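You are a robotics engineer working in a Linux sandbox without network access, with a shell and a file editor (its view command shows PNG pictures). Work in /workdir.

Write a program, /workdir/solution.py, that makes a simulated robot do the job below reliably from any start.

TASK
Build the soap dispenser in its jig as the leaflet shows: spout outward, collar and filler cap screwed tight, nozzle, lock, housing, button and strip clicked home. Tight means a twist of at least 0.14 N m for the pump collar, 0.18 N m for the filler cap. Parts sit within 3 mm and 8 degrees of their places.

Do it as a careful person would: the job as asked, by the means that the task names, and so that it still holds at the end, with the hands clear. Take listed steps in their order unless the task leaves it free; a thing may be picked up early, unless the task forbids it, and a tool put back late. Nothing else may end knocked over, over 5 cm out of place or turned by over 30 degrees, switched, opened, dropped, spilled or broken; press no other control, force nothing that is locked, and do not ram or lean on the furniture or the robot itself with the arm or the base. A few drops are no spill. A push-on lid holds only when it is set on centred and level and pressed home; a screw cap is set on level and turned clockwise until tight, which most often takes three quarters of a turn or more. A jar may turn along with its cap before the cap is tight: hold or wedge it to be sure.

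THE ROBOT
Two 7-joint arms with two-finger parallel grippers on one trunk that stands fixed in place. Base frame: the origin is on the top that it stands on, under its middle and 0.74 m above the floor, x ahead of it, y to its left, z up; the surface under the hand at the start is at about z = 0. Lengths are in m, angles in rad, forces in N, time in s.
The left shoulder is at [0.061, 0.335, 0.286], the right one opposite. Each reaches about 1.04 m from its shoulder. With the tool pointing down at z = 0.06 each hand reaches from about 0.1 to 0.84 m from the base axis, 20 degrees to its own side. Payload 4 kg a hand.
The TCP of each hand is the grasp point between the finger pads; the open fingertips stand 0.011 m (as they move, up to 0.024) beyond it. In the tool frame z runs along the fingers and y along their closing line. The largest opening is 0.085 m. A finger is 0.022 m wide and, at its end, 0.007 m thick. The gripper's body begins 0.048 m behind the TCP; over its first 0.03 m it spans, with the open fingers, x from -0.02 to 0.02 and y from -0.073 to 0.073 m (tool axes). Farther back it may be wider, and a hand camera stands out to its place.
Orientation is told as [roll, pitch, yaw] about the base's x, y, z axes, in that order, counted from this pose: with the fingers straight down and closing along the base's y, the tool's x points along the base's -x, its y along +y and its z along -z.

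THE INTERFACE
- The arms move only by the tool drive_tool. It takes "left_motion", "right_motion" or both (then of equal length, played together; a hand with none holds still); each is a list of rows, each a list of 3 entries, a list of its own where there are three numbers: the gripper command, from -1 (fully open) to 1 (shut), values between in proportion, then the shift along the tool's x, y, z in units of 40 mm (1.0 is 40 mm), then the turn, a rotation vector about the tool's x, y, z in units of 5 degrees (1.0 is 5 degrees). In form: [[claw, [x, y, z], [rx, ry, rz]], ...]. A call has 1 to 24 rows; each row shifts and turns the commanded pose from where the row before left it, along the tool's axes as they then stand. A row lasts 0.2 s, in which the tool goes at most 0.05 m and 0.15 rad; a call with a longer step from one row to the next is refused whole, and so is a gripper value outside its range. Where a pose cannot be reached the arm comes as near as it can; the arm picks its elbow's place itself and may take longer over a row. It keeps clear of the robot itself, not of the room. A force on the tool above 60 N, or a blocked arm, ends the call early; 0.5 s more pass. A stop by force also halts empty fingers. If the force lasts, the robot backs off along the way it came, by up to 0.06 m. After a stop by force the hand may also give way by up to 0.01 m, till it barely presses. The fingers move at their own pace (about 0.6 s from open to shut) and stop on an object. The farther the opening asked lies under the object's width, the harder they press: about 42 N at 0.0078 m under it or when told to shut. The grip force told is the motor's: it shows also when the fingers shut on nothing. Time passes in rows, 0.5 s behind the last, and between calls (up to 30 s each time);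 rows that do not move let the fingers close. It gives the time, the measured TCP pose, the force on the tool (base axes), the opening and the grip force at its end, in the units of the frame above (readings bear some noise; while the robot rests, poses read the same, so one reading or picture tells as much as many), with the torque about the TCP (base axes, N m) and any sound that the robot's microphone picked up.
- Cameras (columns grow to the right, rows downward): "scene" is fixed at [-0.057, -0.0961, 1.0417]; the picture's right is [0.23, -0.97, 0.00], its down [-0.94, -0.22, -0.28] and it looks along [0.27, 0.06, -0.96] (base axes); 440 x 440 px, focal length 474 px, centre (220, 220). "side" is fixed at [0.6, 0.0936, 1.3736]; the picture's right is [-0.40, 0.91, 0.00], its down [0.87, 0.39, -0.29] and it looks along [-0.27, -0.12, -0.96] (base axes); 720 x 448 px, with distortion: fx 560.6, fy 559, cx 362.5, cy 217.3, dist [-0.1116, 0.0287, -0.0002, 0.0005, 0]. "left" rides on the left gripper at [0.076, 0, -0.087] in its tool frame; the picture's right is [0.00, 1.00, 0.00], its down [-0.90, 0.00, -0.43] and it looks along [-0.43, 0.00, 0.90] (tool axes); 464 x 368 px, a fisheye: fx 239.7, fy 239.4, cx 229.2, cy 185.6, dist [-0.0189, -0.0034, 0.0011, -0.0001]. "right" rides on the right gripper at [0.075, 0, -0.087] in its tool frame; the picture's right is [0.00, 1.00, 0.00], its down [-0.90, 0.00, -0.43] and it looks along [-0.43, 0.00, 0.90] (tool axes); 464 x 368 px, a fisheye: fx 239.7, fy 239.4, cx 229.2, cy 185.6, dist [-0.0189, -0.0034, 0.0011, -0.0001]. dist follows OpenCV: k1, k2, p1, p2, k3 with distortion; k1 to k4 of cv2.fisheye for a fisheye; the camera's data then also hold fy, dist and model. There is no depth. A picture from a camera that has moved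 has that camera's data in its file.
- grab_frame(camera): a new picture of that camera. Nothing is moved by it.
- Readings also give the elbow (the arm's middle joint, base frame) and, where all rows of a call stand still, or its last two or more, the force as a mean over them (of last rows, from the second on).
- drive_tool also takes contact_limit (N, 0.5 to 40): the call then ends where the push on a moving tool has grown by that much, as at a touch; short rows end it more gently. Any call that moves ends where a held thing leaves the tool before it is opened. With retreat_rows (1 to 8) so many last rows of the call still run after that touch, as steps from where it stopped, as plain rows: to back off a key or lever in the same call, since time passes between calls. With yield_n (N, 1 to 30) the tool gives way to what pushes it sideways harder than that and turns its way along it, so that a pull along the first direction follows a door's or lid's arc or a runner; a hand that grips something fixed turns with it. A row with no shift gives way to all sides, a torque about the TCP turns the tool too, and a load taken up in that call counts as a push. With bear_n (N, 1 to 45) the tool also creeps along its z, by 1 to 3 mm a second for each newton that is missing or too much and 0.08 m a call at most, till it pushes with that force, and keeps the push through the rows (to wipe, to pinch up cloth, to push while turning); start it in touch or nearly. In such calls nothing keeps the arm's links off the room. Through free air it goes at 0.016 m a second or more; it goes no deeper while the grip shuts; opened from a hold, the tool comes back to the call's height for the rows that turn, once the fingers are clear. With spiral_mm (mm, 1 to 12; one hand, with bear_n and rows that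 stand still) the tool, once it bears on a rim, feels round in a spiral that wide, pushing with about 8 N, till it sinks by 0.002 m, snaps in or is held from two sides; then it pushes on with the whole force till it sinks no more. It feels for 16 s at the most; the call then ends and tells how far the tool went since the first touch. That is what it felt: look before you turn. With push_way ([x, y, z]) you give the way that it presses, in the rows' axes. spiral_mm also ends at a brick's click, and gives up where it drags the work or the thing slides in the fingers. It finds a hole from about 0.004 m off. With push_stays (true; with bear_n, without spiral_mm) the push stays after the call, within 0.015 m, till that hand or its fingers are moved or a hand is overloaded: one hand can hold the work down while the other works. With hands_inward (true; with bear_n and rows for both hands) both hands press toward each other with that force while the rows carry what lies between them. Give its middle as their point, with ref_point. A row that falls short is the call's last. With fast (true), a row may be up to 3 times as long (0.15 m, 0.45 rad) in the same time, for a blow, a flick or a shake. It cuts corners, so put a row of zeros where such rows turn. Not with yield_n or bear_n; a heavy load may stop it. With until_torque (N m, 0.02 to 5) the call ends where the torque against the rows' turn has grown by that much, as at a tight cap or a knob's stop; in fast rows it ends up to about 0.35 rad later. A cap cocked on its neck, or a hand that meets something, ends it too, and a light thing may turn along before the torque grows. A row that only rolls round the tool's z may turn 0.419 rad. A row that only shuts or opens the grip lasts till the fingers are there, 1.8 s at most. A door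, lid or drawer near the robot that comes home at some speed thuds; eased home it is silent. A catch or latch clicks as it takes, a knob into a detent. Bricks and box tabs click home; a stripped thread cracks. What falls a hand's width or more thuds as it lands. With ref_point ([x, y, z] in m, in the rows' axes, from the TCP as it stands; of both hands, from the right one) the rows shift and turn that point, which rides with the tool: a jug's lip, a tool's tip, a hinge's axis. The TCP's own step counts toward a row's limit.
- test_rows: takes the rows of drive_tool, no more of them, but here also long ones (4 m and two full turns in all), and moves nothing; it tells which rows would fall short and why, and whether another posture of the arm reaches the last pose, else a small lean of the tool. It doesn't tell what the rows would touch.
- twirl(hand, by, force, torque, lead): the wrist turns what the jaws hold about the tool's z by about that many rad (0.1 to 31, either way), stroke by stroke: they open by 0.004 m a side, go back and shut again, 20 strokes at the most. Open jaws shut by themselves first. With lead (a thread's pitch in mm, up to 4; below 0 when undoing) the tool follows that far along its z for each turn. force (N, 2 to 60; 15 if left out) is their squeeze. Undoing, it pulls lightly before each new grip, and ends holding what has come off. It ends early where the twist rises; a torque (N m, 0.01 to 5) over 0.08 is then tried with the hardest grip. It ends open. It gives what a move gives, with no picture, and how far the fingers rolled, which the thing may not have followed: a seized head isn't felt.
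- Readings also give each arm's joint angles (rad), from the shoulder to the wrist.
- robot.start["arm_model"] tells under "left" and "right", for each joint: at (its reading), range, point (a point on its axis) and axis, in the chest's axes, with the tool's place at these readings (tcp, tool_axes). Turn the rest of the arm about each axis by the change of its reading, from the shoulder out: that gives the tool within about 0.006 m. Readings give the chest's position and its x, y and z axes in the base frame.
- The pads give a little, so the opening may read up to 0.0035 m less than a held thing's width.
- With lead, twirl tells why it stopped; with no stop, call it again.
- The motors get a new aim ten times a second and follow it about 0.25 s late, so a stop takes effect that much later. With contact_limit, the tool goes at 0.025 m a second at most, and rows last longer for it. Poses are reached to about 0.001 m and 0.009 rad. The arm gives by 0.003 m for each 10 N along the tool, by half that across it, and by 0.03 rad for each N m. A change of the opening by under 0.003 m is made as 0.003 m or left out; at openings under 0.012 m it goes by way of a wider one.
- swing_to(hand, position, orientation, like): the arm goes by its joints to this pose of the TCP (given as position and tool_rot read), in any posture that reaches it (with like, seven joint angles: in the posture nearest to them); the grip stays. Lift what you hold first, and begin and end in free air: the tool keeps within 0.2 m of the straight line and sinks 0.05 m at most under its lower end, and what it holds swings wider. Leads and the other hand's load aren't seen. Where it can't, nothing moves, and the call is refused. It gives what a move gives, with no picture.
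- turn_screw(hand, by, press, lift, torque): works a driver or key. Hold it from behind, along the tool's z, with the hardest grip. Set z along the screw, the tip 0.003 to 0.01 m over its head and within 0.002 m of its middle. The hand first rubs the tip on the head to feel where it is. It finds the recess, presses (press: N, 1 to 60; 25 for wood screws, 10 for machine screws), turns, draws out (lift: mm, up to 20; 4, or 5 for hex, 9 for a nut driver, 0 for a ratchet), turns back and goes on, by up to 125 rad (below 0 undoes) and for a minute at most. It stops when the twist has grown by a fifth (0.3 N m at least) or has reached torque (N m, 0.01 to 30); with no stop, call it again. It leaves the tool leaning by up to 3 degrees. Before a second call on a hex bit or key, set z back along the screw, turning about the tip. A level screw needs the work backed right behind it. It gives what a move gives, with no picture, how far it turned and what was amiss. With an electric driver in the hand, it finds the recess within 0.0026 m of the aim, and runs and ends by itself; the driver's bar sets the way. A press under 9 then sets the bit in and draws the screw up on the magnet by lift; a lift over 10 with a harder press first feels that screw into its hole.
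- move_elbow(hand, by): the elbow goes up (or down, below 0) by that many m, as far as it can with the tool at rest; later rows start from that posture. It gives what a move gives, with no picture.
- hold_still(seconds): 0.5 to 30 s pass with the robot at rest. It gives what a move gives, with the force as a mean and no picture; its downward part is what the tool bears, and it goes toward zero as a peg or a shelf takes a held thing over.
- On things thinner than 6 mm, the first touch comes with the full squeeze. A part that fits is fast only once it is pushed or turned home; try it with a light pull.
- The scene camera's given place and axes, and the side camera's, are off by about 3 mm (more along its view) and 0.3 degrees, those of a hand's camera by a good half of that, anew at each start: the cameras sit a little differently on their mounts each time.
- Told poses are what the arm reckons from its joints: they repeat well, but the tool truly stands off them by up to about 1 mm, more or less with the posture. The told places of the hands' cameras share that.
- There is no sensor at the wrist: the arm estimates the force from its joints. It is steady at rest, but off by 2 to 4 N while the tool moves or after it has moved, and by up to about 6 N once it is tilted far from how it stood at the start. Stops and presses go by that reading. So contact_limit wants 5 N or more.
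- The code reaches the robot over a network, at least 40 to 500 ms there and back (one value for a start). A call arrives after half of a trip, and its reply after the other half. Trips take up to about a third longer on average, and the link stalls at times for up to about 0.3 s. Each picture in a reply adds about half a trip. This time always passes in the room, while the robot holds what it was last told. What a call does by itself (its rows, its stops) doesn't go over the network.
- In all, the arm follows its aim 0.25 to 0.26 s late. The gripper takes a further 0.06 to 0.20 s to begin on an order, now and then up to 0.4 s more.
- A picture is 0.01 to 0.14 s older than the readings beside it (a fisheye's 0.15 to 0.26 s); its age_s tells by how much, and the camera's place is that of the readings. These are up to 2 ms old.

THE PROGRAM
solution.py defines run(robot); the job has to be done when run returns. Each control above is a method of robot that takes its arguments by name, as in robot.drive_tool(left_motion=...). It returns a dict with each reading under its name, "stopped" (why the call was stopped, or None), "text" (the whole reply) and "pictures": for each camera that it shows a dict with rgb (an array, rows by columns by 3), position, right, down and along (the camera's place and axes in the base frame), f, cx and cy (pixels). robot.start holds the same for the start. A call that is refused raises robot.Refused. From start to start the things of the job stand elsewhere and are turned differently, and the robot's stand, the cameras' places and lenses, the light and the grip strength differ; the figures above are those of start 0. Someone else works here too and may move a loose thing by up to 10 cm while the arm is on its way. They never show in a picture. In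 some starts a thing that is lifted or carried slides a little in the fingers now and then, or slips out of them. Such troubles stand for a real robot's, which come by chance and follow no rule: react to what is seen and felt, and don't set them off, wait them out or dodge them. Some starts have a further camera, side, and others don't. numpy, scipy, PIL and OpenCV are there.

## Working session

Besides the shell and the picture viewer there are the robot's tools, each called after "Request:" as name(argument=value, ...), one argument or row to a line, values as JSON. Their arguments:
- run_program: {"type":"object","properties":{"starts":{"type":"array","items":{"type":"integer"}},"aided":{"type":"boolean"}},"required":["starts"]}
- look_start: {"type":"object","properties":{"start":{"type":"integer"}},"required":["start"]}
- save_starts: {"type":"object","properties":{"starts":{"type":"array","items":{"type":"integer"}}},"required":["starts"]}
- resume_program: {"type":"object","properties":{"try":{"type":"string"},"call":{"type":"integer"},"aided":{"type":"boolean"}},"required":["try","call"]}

Start 0 reads:
t: 0.0
left_position: [0.4469, 0.1081, 0.2845]
left_tool_rot: [0.0, 0.0, 0.0]
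left_wrist_force: [0.0, 0.0, 0.0]
left_ft_torque: [0.0, 0.0, 0.0]
left_width: 0.0852
left_gripper_force: 0.0
left_joint angles: [0.141, 0.407, -0.559, 1.487, 0.218, 1.309, 2.423]
left_elbow: [0.2229, 0.3129, 0.674]
right_position: [0.4728, -0.2676, 0.3008]
right_tool_rot: [0.0, -0.002, 0.003]
right_wrist_force: [0.0, 0.0, 0.0]
right_ft_torque: [0.0, 0.0, 0.0]
right_width: 0.0852
right_gripper_force: 0.0
right_joint angles: [-0.654, 0.635, -1.401, 1.532, 0.627, 1.499, 2.388]
right_elbow: [0.2479, -0.487, 0.6281]
chest position: [0.0001, 0.0001, 0.2857]
chest axes: [[1.0, 0.0004, 0.0], [-0.0004, 1.0, 0.0], [0.0, 0.0, 1.0]]
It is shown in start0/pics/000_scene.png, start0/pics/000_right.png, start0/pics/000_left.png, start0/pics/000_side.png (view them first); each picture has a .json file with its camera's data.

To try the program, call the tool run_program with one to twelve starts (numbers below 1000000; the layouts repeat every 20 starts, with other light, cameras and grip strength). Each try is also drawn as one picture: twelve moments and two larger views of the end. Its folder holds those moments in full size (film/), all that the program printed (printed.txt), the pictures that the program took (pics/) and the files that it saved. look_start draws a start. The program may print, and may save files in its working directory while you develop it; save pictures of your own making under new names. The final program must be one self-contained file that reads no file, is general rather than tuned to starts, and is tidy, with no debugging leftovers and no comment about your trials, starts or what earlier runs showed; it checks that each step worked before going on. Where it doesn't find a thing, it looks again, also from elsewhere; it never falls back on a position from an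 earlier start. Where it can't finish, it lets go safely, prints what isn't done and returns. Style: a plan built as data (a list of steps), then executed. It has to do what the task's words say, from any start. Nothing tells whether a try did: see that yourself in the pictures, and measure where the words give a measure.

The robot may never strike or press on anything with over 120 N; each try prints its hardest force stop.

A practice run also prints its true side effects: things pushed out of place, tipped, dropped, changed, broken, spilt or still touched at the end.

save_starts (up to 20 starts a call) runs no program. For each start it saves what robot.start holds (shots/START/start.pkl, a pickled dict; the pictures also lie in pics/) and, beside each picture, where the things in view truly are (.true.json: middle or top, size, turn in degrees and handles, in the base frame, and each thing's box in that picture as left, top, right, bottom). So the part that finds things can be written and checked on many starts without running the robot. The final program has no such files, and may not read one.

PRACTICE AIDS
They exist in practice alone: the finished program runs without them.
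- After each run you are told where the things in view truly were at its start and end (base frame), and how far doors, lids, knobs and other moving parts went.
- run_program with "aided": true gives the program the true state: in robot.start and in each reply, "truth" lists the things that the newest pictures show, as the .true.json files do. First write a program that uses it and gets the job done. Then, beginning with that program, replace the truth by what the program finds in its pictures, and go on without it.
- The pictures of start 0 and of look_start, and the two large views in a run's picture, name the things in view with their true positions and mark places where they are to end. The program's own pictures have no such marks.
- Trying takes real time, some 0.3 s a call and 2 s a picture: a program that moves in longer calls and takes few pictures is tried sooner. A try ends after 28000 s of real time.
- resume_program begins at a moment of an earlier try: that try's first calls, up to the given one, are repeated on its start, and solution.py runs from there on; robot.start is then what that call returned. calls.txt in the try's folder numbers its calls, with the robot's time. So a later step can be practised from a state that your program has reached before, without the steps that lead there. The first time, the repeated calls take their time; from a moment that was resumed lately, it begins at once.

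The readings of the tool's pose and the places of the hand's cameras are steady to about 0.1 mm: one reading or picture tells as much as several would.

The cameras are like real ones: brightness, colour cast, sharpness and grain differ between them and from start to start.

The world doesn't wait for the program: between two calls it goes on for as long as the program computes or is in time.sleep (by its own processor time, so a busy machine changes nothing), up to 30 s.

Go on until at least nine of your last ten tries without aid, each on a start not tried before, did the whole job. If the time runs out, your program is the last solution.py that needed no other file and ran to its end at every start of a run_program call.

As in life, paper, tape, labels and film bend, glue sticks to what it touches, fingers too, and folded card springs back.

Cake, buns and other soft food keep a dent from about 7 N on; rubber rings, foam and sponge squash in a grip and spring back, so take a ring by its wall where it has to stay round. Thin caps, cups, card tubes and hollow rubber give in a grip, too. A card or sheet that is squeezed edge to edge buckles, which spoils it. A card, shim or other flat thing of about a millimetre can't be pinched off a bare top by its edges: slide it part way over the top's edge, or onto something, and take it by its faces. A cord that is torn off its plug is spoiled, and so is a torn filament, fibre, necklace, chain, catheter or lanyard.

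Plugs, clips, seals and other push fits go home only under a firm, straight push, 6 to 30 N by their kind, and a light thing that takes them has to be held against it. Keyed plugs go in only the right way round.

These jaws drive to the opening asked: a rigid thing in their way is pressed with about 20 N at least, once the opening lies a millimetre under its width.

```bash
cd /workdir; ls -laR . | head -60; cat start0/pics/*.json | head -150; nproc; free -g; python3 -V
```

```text
.:
total 16
drwxr-xr-x  4 agent agent 4096 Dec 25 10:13 .
drwxr-xr-x 22 root  root  4096 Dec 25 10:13 ..
drwxr-xr-x  2 agent agent 4096 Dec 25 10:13 pics
drwxr-xr-x  3 agent agent 4096 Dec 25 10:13 start0

./pics:
total 8
drwxr-xr-x 2 agent agent 4096 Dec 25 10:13 .
drwxr-xr-x 4 agent agent 4096 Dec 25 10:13 ..

./start0:
total 12
drwxr-xr-x 3 agent agent 4096 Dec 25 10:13 .
drwxr-xr-x 4 agent agent 4096 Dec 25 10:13 ..
drwxr-xr-x 2 agent agent 4096 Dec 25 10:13 pics

./start0/pics:
total 1288
drwxr-xr-x 2 agent agent   4096 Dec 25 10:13 .
drwxr-xr-x 3 agent agent   4096 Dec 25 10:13 ..
-rw-r--r-- 1 agent agent    273 Jan  1  1970 000_left.json
-rw-r--r-- 1 agent agent 236181 Jan  1  1970 000_left.png
-rw-r--r-- 1 agent agent    273 Jan  1  1970 000_right.json
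-rw-r--r-- 1 agent agent 258574 Jan  1  1970 000_right.png
-rw-r--r-- 1 agent agent    199 Jan  1  1970 000_scene.json
-rw-r--r-- 1 agent agent 320461 Jan  1  1970 000_scene.png
-rw-r--r-- 1 agent agent    274 Jan  1  1970 000_side.json
-rw-r--r-- 1 agent agent 469133 Jan  1  1970 000_side.png
{"position": [0.3704, 0.1076, 0.3727], "right": [0.0009, 1.0, 0.0013], "down": [0.9022, -0.0014, 0.4314], "along": [0.4314, 0.0008, -0.9022], "f": 239.7, "cx": 229.2, "cy": 185.6, "fy": 239.4, "dist": [-0.0189, -0.0034, 0.0011, -0.0001], "model": "fisheye", "age_s": 0.179}{"position": [0.3972, -0.2666, 0.3881], "right": [-0.0008, 1.0, 0.0023], "down": [0.901, -0.0003, 0.4337], "along": [0.4337, 0.0025, -0.901], "f": 239.7, "cx": 229.2, "cy": 185.6, "fy": 239.4, "dist": [-0.0189, -0.0034, 0.0011, -0.0001], "model": "fisheye", "age_s": 0.232}{"position": [-0.057, -0.0961, 1.0417], "right": [0.2272, -0.9738, 0.0], "down": [-0.9358, -0.2183, -0.2769], "along": [0.2696, 0.0629, -0.9609], "f": 473.5, "cx": 220.0, "cy": 220.0, "age_s": 0.038}{"position": [0.6, 0.0936, 1.3736], "right": [-0.4049, 0.9144, 0.0], "down": [0.8738, 0.3869, -0.2947], "along": [-0.2695, -0.1193, -0.9556], "f": 560.6, "cx": 362.5, "cy": 217.3, "fy": 559.0, "dist": [-0.1116, 0.0287, -0.0002, 0.0005, 0], "model": "radial", "age_s": 0.032}2
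               total        used        free      shared  buff/cache   available
Mem:               3           0           3           0           0           3
Swap:              0           0           0
Python 3.13.15
```

View /workdir/start0/pics/000_scene.png

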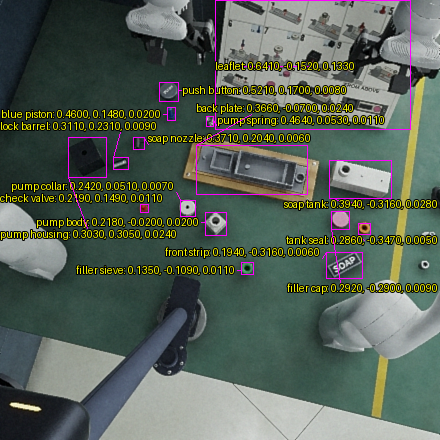

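View /workdir/start0/pics/000_side.png

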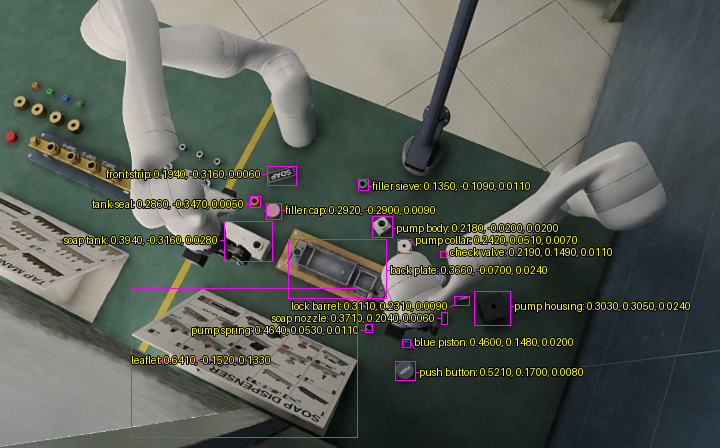

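View /workdir/start0/pics/000_left.png

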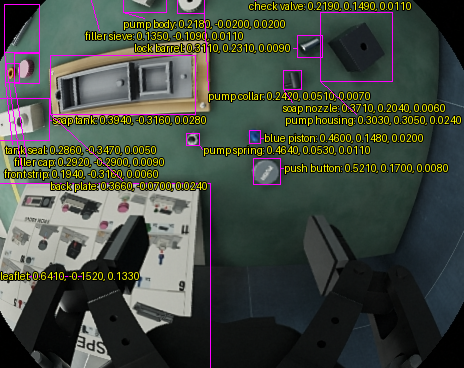

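View /workdir/start0/pics/000_right.png

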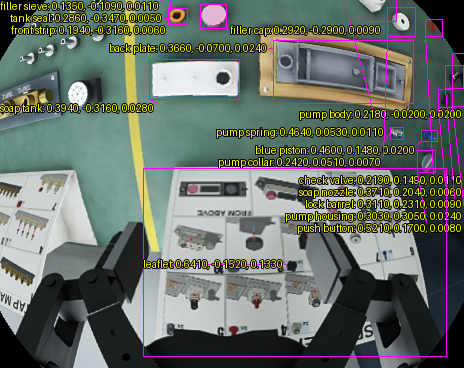

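Request:
save_starts(
  starts=[0,1,2,3,4,5,6,7,8,9,10,11,12,13,14,15,16,17,18,19],
)

```text
shots/0: start.pkl, pics/000_scene.true.json, pics/000_right.true.json, pics/000_left.true.json, pics/000_side.true.json
shots/1: start.pkl, pics/000_scene.true.json, pics/000_right.true.json, pics/000_left.true.json, pics/000_side.true.json
shots/2: start.pkl, pics/000_scene.true.json, pics/000_right.true.json, pics/000_left.true.json, pics/000_side.true.json
shots/3: start.pkl, pics/000_scene.true.json, pics/000_right.true.json, pics/000_left.true.json, pics/000_side.true.json
shots/4: start.pkl, pics/000_scene.true.json, pics/000_right.true.json, pics/000_left.true.json, pics/000_side.true.json
shots/5: start.pkl, pics/000_scene.true.json, pics/000_right.true.json, pics/000_left.true.json, pics/000_side.true.json
shots/6: start.pkl, pics/000_scene.true.json, pics/000_right.true.json, pics/000_left.true.json, pics/000_side.true.json
shots/7: start.pkl, pics/000_scene.true.json, pics/000_right.true.json, pics/000_left.true.json, pics/000_side.true.json
shots/8: start.pkl, pics/000_scene.true.json, pics/000_right.true.json, pics/000_left.true.json, pics/000_side.true.json
shots/9: start.pkl, pics/000_scene.true.json, pics/000_right.true.json, pics/000_left.true.json, pics/000_side.true.json
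shots/10: start.pkl, pics/000_scene.true.json, pics/000_right.true.json, pics/000_left.true.json, pics/000_side.true.json
shots/11: start.pkl, pics/000_scene.true.json, pics/000_right.true.json, pics/000_left.true.json, pics/000_side.true.json
shots/12: start.pkl, pics/000_scene.true.json, pics/000_right.true.json, pics/000_left.true.json, pics/000_side.true.json
shots/13: start.pkl, pics/000_scene.true.json, pics/000_right.true.json, pics/000_left.true.json, pics/000_side.true.json
shots/14: start.pkl, pics/000_scene.true.json, pics/000_right.true.json, pics/000_left.true.json, pics/000_side.true.json
shots/15: start.pkl, pics/000_scene.true.json, pics/000_right.true.json, pics/000_left.true.json, pics/000_side.true.json
shots/16: start.pkl, pics/000_scene.true.json, pics/000_right.true.json, pics/000_left.true.json, pics/000_side.true.json
shots/17: start.pkl, pics/000_scene.true.json, pics/000_right.true.json, pics/000_left.true.json, pics/000_side.true.json
shots/18: start.pkl, pics/000_scene.true.json, pics/000_right.true.json, pics/000_left.true.json, pics/000_side.true.json
shots/19: start.pkl, pics/000_scene.true.json, pics/000_right.true.json, pics/000_left.true.json, pics/000_side.true.json
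```

```bash
cd /workdir; ls -R shots/0 shots/1; cat shots/0/pics/000_scene.true.json; python3 -c "
import pickle
d=pickle.load(open('shots/0/start.pkl','rb'))
for k,v in d.items():
    if k=='pictures':
        for c,p in v.items(): print(c,{a:(b.shape if a=='rgb' else b) for a,b in p.items()})
    else: print(k,v)
"; pip list 2>/dev/null; which gcc g++ cc
```

```text
shots/0:
pics
start.pkl

shots/0/pics:
000_left.json
000_left.png
000_left.true.json
000_right.json
000_right.png
000_right.true.json
000_scene.json
000_scene.png
000_scene.true.json
000_side.json
000_side.png
000_side.true.json

shots/1:
pics
start.pkl

shots/1/pics:
000_left.json
000_left.png
000_left.true.json
000_right.json
000_right.png
000_right.true.json
000_scene.json
000_scene.png
000_scene.true.json
000_side.json
000_side.png
000_side.true.json
{"time_s": 0.0, "things": [{"name": "pump body", "centre": [0.218, -0.02, 0.02], "size": [0.034, 0.034, 0.04], "yaw": -31.0, "tilt": 0, "foot_top_z": [0.0, 0.04], "box": [205, 212, 226, 235]}, {"name": "check valve", "centre": [0.219, 0.149, 0.011], "size": [0.017, 0.017, 0.021], "yaw": -120.0, "tilt": 0, "foot_top_z": [0.0, 0.021], "box": [140, 204, 148, 212]}, {"name": "pump spring", "centre": [0.464, 0.053, 0.011], "size": [0.017, 0.016, 0.021], "yaw": -167.0, "tilt": 0, "foot_top_z": [0.0, 0.021], "box": [206, 116, 213, 126]}, {"name": "blue piston", "centre": [0.46, 0.148, 0.02], "size": [0.017, 0.017, 0.039], "yaw": 69.0, "tilt": 0, "foot_top_z": [0.0, 0.039], "box": [167, 107, 175, 120]}, {"name": "tank seal", "centre": [0.286, -0.347, 0.005], "size": [0.024, 0.023, 0.01], "yaw": -14.0, "tilt": 0, "foot_top_z": [0.0, 0.01], "box": [358, 223, 370, 234]}, {"name": "soap tank", "centre": [0.394, -0.316, 0.028], "size": [0.125, 0.05, 0.056], "yaw": 88.0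, "tilt": 0, "foot_top_z": [0.0, 0.056], "box": [329, 160, 391, 198]}, {"name": "filler sieve", "centre": [0.135, -0.109, 0.011], "size": [0.025, 0.024, 0.021], "yaw": 161.0, "tilt": 0, "foot_top_z": [0.0, 0.021], "box": [241, 262, 253, 274]}, {"name": "pump collar", "centre": [0.242, 0.051, 0.007], "size": [0.034, 0.032, 0.014], "yaw": -132.0, "tilt": 0, "foot_top_z": [0.0, 0.014], "box": [180, 200, 195, 216]}, {"name": "soap nozzle", "centre": [0.371, 0.204, 0.006], "size": [0.026, 0.015, 0.025], "yaw": 105.0, "tilt": 90, "foot_top_z": [-0.004, 0.017], "box": [133, 137, 144, 149]}, {"name": "lock barrel", "centre": [0.311, 0.231, 0.009], "size": [0.02, 0.02, 0.032], "yaw": 124.0, "tilt": 86, "foot_top_z": [-0.002, 0.02], "box": [113, 157, 128, 169]}, {"name": "pump housing", "centre": [0.303, 0.305, 0.024], "size": [0.058, 0.058, 0.048], "yaw": -139.0, "tilt": 0, "foot_top_z": [0.0, 0.049], "box": [68, 137, 106, 177]}, {"name": "push button", "centre": [0.521, 0.17, 0.008], "size": [0.044, 0.044, 0.015], "yaw": -31.0, "tilt": 0, "foot_top_z": [0.0, 0.015], "box": [159, 82, 178, 101]}, {"name": "filler cap", "centre": [0.292, -0.29, 0.009], "size": [0.036, 0.036, 0.018], "yaw": 78.0, "tilt": 0, "foot_top_z": [0.0, 0.018], "box": [331, 211, 349, 229]}, {"name": "front strip", "centre": [0.194, -0.316, 0.006], "size": [0.072, 0.028, 0.011], "yaw": -49.0, "tilt": 0, "foot_top_z": [0.0, 0.011], "box": [326, 252, 362, 278]}, {"name": "leaflet", "centre": [0.641, -0.152, 0.133], "size": [0.42, 0.193, 0.265], "yaw": -90.0, "tilt": 0, "foot_top_z": [0.0, 0.265], "box": [215, 0, 410, 129]}, {"name": "back plate", "centre": [0.366, -0.07, 0.024], "size": [0.25, 0.066, 0.027], "yaw": -90.0, "tilt": 0, "foot_top_z": [0.01, 0.037], "box": [196, 145, 307, 194]}]}stopped None
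text t: 0.0
left_position: [0.4469, 0.1081, 0.2845]
left_tool_rot: [0.0, 0.0, 0.0]
left_wrist_force: [0.0, 0.0, 0.0]
left_ft_torque: [0.0, 0.0, 0.0]
left_width: 0.0852
left_gripper_force: 0.0
left_joint angles: [0.141, 0.407, -0.559, 1.487, 0.218, 1.309, 2.423]
left_elbow: [0.2229, 0.3129, 0.674]
right_position: [0.4728, -0.2676, 0.3008]
right_tool_rot: [0.0, -0.002, 0.003]
right_wrist_force: [0.0, 0.0, 0.0]
right_ft_torque: [0.0, 0.0, 0.0]
right_width: 0.0852
right_gripper_force: 0.0
right_joint angles: [-0.654, 0.635, -1.401, 1.532, 0.627, 1.499, 2.388]
right_elbow: [0.2479, -0.487, 0.6281]
chest position: [0.0001, 0.0001, 0.2857]
chest axes: [[1.0, 0.0004, 0.0], [-0.0004, 1.0, 0.0], [0.0, 0.0, 1.0]]
t 0.0
left_position [0.4469, 0.1081, 0.2845]
left_tool_rot [0.0, 0.0, 0.0]
left_wrist_force [0.0, 0.0, 0.0]
left_ft_torque [0.0, 0.0, 0.0]
left_width 0.0852
left_gripper_force 0.0
left_joint angles [0.141, 0.407, -0.559, 1.487, 0.218, 1.309, 2.423]
left_elbow [0.2229, 0.3129, 0.674]
right_position [0.4728, -0.2676, 0.3008]
right_tool_rot [0.0, -0.002, 0.003]
right_wrist_force [0.0, 0.0, 0.0]
right_ft_torque [0.0, 0.0, 0.0]
right_width 0.0852
right_gripper_force 0.0
right_joint angles [-0.654, 0.635, -1.401, 1.532, 0.627, 1.499, 2.388]
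right_elbow [0.2479, -0.487, 0.6281]
chest position [0.0001, 0.0001, 0.2857]
chest axes [[1.0, 0.0004, 0.0], [-0.0004, 1.0, 0.0], [0.0, 0.0, 1.0]]
scene {'position': array([-0.057 , -0.0961,  1.0417]), 'right': array([ 0.2272, -0.9738,  0.    ]), 'down': array([-0.9358, -0.2183, -0.2769]), 'along': array([ 0.2696,  0.0629, -0.9609]), 'f': 473.5, 'cx': 220.0, 'cy': 220.0, 'age_s': 0.038, 'rgb': (440, 440, 3)}
right {'position': array([ 0.3972, -0.2666,  0.3881]), 'right': array([-8.0e-04,  1.0e+00,  2.3e-03]), 'down': array([ 9.010e-01, -3.000e-04,  4.337e-01]), 'along': array([ 0.4337,  0.0025, -0.901 ]), 'f': 239.7, 'cx': 229.2, 'cy': 185.6, 'fy': 239.4, 'dist': array([-0.0189, -0.0034,  0.0011, -0.0001]), 'model': 'fisheye', 'age_s': 0.232, 'rgb': (368, 464, 3)}
left {'position': array([0.3704, 0.1076, 0.3727]), 'right': array([9.0e-04, 1.0e+00, 1.3e-03]), 'down': array([ 0.9022, -0.0014,  0.4314]), 'along': array([ 4.314e-01,  8.000e-04, -9.022e-01]), 'f': 239.7, 'cx': 229.2, 'cy': 185.6, 'fy': 239.4, 'dist': array([-0.0189, -0.0034,  0.0011, -0.0001]), 'model': 'fisheye', 'age_s': 0.179, 'rgb': (368, 464, 3)}
side {'position': array([0.6   , 0.0936, 1.3736]), 'right': array([-0.4049,  0.9144,  0.    ]), 'down': array([ 0.8738,  0.3869, -0.2947]), 'along': array([-0.2695, -0.1193, -0.9556]), 'f': 560.6, 'cx': 362.5, 'cy': 217.3, 'fy': 559.0, 'dist': array([-0.1116,  0.0287, -0.0002,  0.0005,  0.    ]), 'model': 'radial', 'age_s': 0.032, 'rgb': (448, 720, 3)}
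arm_model {'left': {'at': [0.14155, 0.40701, -0.55816, 1.48737, 0.21834, 1.30987, 2.42182], 'range': [[-3.05433, 3.05433], [-2.19911, 2.19911], [-3.05433, 3.05433], [0.03491, 2.53073], [-3.05433, 3.05433], [-2.04204, 2.04204], [-3.05433, 3.05433]], 'point': [[0.06, 0.33, -0.1283], [0.0608, 0.3353, 0.0], [0.1441, 0.3299, 0.1932], [0.2227, 0.3132, 0.3878], [0.3703, 0.1756, 0.3353], [0.4472, 0.108, 0.308], [0.447, 0.1078, 0.1405]], 'axis': [[0.0, 0.0, -1.0], [0.1411, 0.99, 0.0], [0.3918, -0.0558, 0.9183], [0.6012, 0.7711, -0.2096], [0.7266, -0.6367, -0.2581], [0.659, 0.7522, -0.0004], [-0.0003, -0.0003, -1.0]], 'slides': [False, False, False, False, False, False, False], 'tcp': [0.447, 0.1078, -0.0015], 'tool_axes': [[-1.0, -0.0004, 0.0003], [-0.0004, 1.0, -0.0003], [-0.0003, -0.0003, -1.0]]}, 'right': {'at': [-0.65502, 0.63513, -1.40115, 1.53257, 0.6271, 1.49924, 2.38761], 'range': [[-3.05433, 3.05433], [-2.19911, 2.19911], [-3.05433, 3.05433], [0.03491, 2.53073], [-3.05433, 3.05433], [-2.04204, 2.04204], [-3.05433, 3.05433]], 'point': [[0.06, -0.33, -0.1283], [0.0567, -0.3343, 0.0], [0.1518, -0.4153, 0.1694], [0.2474, -0.4874, 0.3425], [0.3953, -0.3408, 0.3318], [0.4721, -0.2682, 0.3244], [0.4723, -0.2679, 0.157]], 'axis': [[0.0, 0.0, 1.0], [0.6092, 0.793, 0.0], [-0.4704, 0.3614, -0.805], [-0.5265, 0.6172, 0.5847], [-0.7257, -0.6846, 0.0693], [-0.6863, 0.7274, -0.0009], [-0.0022, -0.0008, 1.0]], 'slides': [False, False, False, False, False, False, False], 'tcp': [0.4726, -0.2678, 0.0149], 'tool_axes': [[-1.0, -0.0023, -0.0022], [-0.0023, 1.0, 0.0008], [0.0022, 0.0008, -1.0]]}}which: no gcc in (/usr/local/sbin:/usr/local/bin:/usr/sbin:/usr/bin:/sbin:/bin)
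which: no g++ in (/usr/local/sbin:/usr/local/bin:/usr/sbin:/usr/bin:/sbin:/bin)
which: no cc in (/usr/local/sbin:/usr/local/bin:/usr/sbin:/usr/bin:/sbin:/bin)
```

```bash
cd /workdir; python3 - <<'E'
import numpy, scipy, cv2, PIL, sys
print(numpy.__version__, scipy.__version__, cv2.__version__, PIL.__version__)
import pkgutil
print([m.name for m in pkgutil.iter_modules() if 'site-packages' in str(m.module_finder)])
import json,pickle,glob
import numpy as np
for s in range(20):
    d=pickle.load(open(f'shots/{s}/start.pkl','rb'))
    T={}
    for f in glob.glob(f'shots/{s}/pics/*.true.json'):
        for t in json.load(open(f))['things']: T[t['name']]=t
    print(s, list(d['pictures']), d['left_position'], d['right_position'], d['chest position'], len(T), T['back plate']['centre'], T['back plate']['yaw'], T['leaflet']['centre'], T['leaflet']['yaw'])
    print('    ', d['pictures']['scene']['position'], d['pictures']['scene']['f'], d['pictures']['left']['f'])
ims=[cv2.imread(f'shots/{s}/pics/000_scene.png') for s in range(20)]
print([i.shape for i in ims])
for k in range(2):
    cv2.imwrite(f'/tmp/m{k}.png', np.vstack([np.hstack(ims[k*10+r*4:k*10+r*4+4]) if r<2 else np.hstack(ims[k*10+8:k*10+10]+[ims[0]*0]*2) for r in range(3)]))
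E
```

```text
2.3.5 1.16.1 4.12.0 12.3.0
['OpenGL', 'PIL', 'absl', 'etils', 'fsspec', 'glfw', 'importlib_resources', 'mujoco', 'numpy', 'scipy', 'typing_extensions', 'zipp']
0 ['scene', 'right', 'left', 'side'] [0.4469, 0.1081, 0.2845] [0.4728, -0.2676, 0.3008] [0.0001, 0.0001, 0.2857] 16 [0.366, -0.07, 0.024] -90.0 [0.641, -0.152, 0.133] -90.0
     [-0.057  -0.0961  1.0417] 473.5 239.7
1 ['scene', 'right', 'left', 'side'] [0.4129, 0.2022, 0.3472] [0.429, -0.1653, 0.2775] [-0.0001, -0.0002, 0.2858] 16 [0.416, -0.02, 0.024] -90.0 [0.691, 0.007, 0.133] -92.0
     [ 0.0705 -0.8794  0.3483] 556.9 239.7Traceback (most recent call last):
  File "<stdin>", line 12, in <module>
KeyError: 'back plate'
```

```bash
cd /workdir; python3 - <<'E'
import cv2
import json,pickle,glob
import numpy as np
for s in range(20):
    d=pickle.load(open(f'shots/{s}/start.pkl','rb'))
    T={}
    for f in glob.glob(f'shots/{s}/pics/*.true.json'):
        for t in json.load(open(f))['things']: T[t['name']]=t
    print(s, list(d['pictures']), d['left_position'], d['right_position'], d['chest position'], len(T), [(k,T[k]['centre'],T[k]['yaw']) for k in T if k not in ('pump body','check valve','pump spring','blue piston','tank seal','soap tank','filler sieve','pump collar','soap nozzle','lock barrel','pump housing','push button','filler cap','front strip')])
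    print('    ', d['pictures']['scene']['position'], d['pictures']['scene']['f'], d['pictures']['left']['f'], [p['rgb'].shape for p in d['pictures'].values()])
E
```

```text
0 ['scene', 'right', 'left', 'side'] [0.4469, 0.1081, 0.2845] [0.4728, -0.2676, 0.3008] [0.0001, 0.0001, 0.2857] 16 [('leaflet', [0.641, -0.152, 0.133], -90.0), ('back plate', [0.366, -0.07, 0.024], -90.0)]
     [-0.057  -0.0961  1.0417] 473.5 239.7 [(440, 440, 3), (368, 464, 3), (368, 464, 3), (448, 720, 3)]
1 ['scene', 'right', 'left', 'side'] [0.4129, 0.2022, 0.3472] [0.429, -0.1653, 0.2775] [-0.0001, -0.0002, 0.2858] 16 [('back plate', [0.416, -0.02, 0.024], -90.0), ('leaflet', [0.691, 0.007, 0.133], -92.0)]
     [ 0.0705 -0.8794  0.3483] 556.9 239.7 [(440, 440, 3), (368, 464, 3), (368, 464, 3), (448, 720, 3)]
2 ['scene', 'right', 'left', 'side'] [0.459, 0.0287, 0.2546] [0.5097, -0.4597, 0.2652] [-0.0, -0.0, 0.2857] 16 [('leaflet', [0.64, -0.02, 0.133], -90.0), ('pressure gauge', [0.396, -0.46, 0.026], -90.0)]
     [ 0.4737 -0.9289  0.4753] 604.4 239.7 [(440, 440, 3), (368, 464, 3), (368, 464, 3), (448, 720, 3)]
3 ['scene', 'right', 'left', 'side'] [0.5415, 0.0447, 0.2816] [0.5207, -0.3744, 0.2663] [0.0002, 0.0002, 0.2858] 16 [('leaflet', [0.643, -0.095, 0.133], -91.0), ('pressure gauge', [0.396, -0.51, 0.026], -90.0)]
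     [ 0.2891 -0.9332  0.4854] 541.2 239.7 [(440, 440, 3), (368, 464, 3), (368, 464, 3), (448, 720, 3)]
4 ['scene', 'right', 'left', 'side'] [0.471, 0.4805, 0.2956] [0.3754, -0.0234, 0.3375] [-0.0, 0.0, 0.2859] 16 [('back plate', [0.416, 0.08, 0.024], -90.0), ('leaflet', [0.699, 0.063, 0.133], -89.0)]
     [ 0.6851 -0.6395  0.507 ] 435.8 239.7 [(440, 440, 3), (368, 464, 3), (368, 464, 3), (448, 720, 3)]
5 ['scene', 'right', 'left', 'side'] [0.3987, 0.3699, 0.3143] [0.3758, -0.0206, 0.3078] [-0.0002, -0.0, 0.2859] 16 [('leaflet', [0.48, -0.081, 0.133], -103.0), ('back plate', [0.266, 0.03, 0.024], -90.0)]
     [ 0.5507 -0.7126  0.4086] 567.1 239.7 [(440, 440, 3), (368, 464, 3), (368, 464, 3), (448, 720, 3)]
6 ['scene', 'right', 'left', 'side'] [0.5432, 0.0102, 0.3406] [0.5005, -0.4033, 0.3365] [-0.0001, 0.0, 0.2857] 16 [('leaflet', [0.529, -0.06, 0.133], -87.0), ('pressure gauge', [0.296, -0.46, 0.026], -90.0)]
     [ 0.3742 -0.9611  0.3694] 512.2 239.7 [(440, 440, 3), (368, 464, 3), (368, 464, 3), (448, 720, 3)]
7 ['scene', 'right', 'left', 'side'] [0.489, 0.2362, 0.2794] [0.4903, -0.2344, 0.2949] [0.0, -0.0001, 0.286] 16 [('pressure gauge', [0.446, -0.41, 0.026], -90.0), ('back plate', [0.416, 0.03, 0.024], -90.0)]
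     [ 0.19   -0.7988  0.4932] 572.1 239.7 [(440, 440, 3), (368, 464, 3), (368, 464, 3), (448, 720, 3)]
8 ['scene', 'right', 'left', 'side'] [0.5419, 0.0294, 0.3384] [0.4587, -0.3873, 0.3209] [0.0, -0.0001, 0.2857] 16 [('leaflet', [0.587, 0.013, 0.133], -90.0), ('pressure gauge', [0.346, -0.46, 0.026], -90.0)]
     [ 0.5319 -1.2078  0.5351] 575.2 239.7 [(440, 440, 3), (368, 464, 3), (368, 464, 3), (448, 720, 3)]
9 ['scene', 'right', 'left', 'side'] [0.3593, 0.1123, 0.354] [0.4919, -0.2316, 0.2501] [-0.0, 0.0001, 0.2857] 16 [('leaflet', [0.576, -0.028, 0.133], -93.0), ('pressure gauge', [0.346, -0.41, 0.026], -90.0)]
     [ 0.2274 -0.8355  0.3268] 567.3 239.7 [(440, 440, 3), (368, 464, 3), (368, 464, 3), (448, 720, 3)]
10 ['scene', 'right', 'left', 'side'] [0.4797, 0.4042, 0.2822] [0.4565, -0.054, 0.2579] [0.0001, -0.0, 0.2858] 16 [('back plate', [0.416, 0.03, 0.024], -90.0), ('leaflet', [0.669, 0.096, 0.133], -90.0)]
     [ 0.3238 -0.8329  0.4153] 545.8 239.7 [(440, 440, 3), (368, 464, 3), (368, 464, 3), (448, 720, 3)]
11 ['scene', 'right', 'left', 'side'] [0.5366, 0.0856, 0.2804] [0.354, -0.2948, 0.3534] [0.0, 0.0001, 0.2858] 16 [('leaflet', [0.683, 0.032, 0.133], -91.0), ('back plate', [0.416, -0.02, 0.024], -90.0)]
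     [ 0.1533 -0.8457  0.4523] 509.0 239.7 [(440, 440, 3), (368, 464, 3), (368, 464, 3), (448, 720, 3)]
12 ['scene', 'right', 'left', 'side'] [0.4261, 0.3364, 0.3334] [0.454, -0.0726, 0.2932] [0.0, 0.0, 0.2859] 16 [('leaflet', [0.631, 0.15, 0.133], -89.0), ('back plate', [0.366, 0.13, 0.024], -90.0)]
     [ 0.563  -0.6763  0.318 ] 438.2 239.7 [(440, 440, 3), (368, 464, 3), (368, 464, 3), (448, 720, 3)]
13 ['scene', 'right', 'left', 'side'] [0.4068, 0.2141, 0.3159] [0.4328, -0.1549, 0.3533] [0.0001, 0.0001, 0.2857] 16 [('back plate', [0.416, 0.08, 0.024], -90.0), ('leaflet', [0.688, 0.099, 0.133], -90.0)]
     [ 0.0657 -0.7543  0.4135] 575.8 239.7 [(440, 440, 3), (368, 464, 3), (368, 464, 3), (448, 720, 3)]
14 ['scene', 'right', 'left', 'side'] [0.5502, 0.453, 0.271] [0.4404, -0.1342, 0.3497] [-0.0, 0.0001, 0.2859] 16 [('pressure gauge', [0.446, -0.36, 0.026], -90.0), ('back plate', [0.416, 0.08, 0.024], -90.0)]
     [ 0.1612 -0.7729  0.4017] 603.3 239.7 [(440, 440, 3), (368, 464, 3), (368, 464, 3), (448, 720, 3)]
15 ['scene', 'right', 'left', 'side'] [0.5171, 0.1682, 0.2561] [0.4726, -0.2682, 0.3132] [0.0001, 0.0001, 0.2859] 16 [('leaflet', [0.643, 0.059, 0.133], -90.0), ('back plate', [0.366, 0.08, 0.024], -90.0)]
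     [ 0.0951 -0.8401  0.4489] 364.8 239.7 [(440, 440, 3), (368, 464, 3), (368, 464, 3), (448, 720, 3)]
16 ['scene', 'right', 'left', 'side'] [0.4185, 0.1906, 0.2956] [0.4675, -0.2768, 0.2539] [-0.0001, 0.0002, 0.2856] 16 [('pressure gauge', [0.446, -0.46, 0.026], -90.0), ('hose tail', [0.346, -0.435, 0.02], -90.0)]
     [ 0.2951 -0.8575  0.5168] 567.5 239.7 [(440, 440, 3), (368, 464, 3), (368, 464, 3), (448, 720, 3)]
17 ['scene', 'right', 'left', 'side'] [0.423, 0.1801, 0.3242] [0.4234, -0.1817, 0.3246] [0.0002, -0.0001, 0.2856] 16 [('back plate', [0.416, 0.08, 0.024], -90.0), ('pressure gauge', [0.446, -0.36, 0.026], -90.0)]
     [ 0.6217 -0.682   0.5061] 426.0 239.7 [(440, 440, 3), (368, 464, 3), (368, 464, 3), (448, 720, 3)]
18 ['scene', 'right', 'left', 'side'] [0.4653, 0.2804, 0.3172] [0.4489, -0.099, 0.2818] [-0.0, 0.0, 0.286] 16 [('back plate', [0.366, 0.03, 0.024], -90.0), ('leaflet', [0.642, 0.058, 0.133], -89.0)]
     [ 0.3199 -0.8772  0.325 ] 585.2 239.7 [(440, 440, 3), (368, 464, 3), (368, 464, 3), (448, 720, 3)]
19 ['scene', 'right', 'left', 'side'] [0.5422, 0.0367, 0.2808] [0.4275, -0.3361, 0.2965] [0.0001, -0.0001, 0.2859] 16 [('leaflet', [0.695, -0.018, 0.133], -89.0), ('pressure gauge', [0.446, -0.46, 0.026], -90.0)]
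     [ 0.5202 -0.9435  0.3467] 604.4 239.7 [(440, 440, 3), (368, 464, 3), (368, 464, 3), (448, 720, 3)]
```

```bash
cd /workdir; python3 - <<'E'
import cv2
import numpy as np
ims=[cv2.imread(f'shots/{s}/pics/000_scene.png') for s in range(20)]
for k in range(2):
    a=ims[k*12:k*12+12]; a+= [ims[0]*0]*(12-len(a))
    cv2.imwrite(f'/tmp/m{k}.png', np.vstack([np.hstack(a[r*4:r*4+4]) for r in range(3)]))
ims=[cv2.imread(f'shots/{s}/pics/000_side.png') for s in range(20)]
cv2.imwrite('/tmp/s0.png', np.vstack([np.hstack(ims[r*2:r*2+2]) for r in range(3)]))
E
```

```text
(no output)
```

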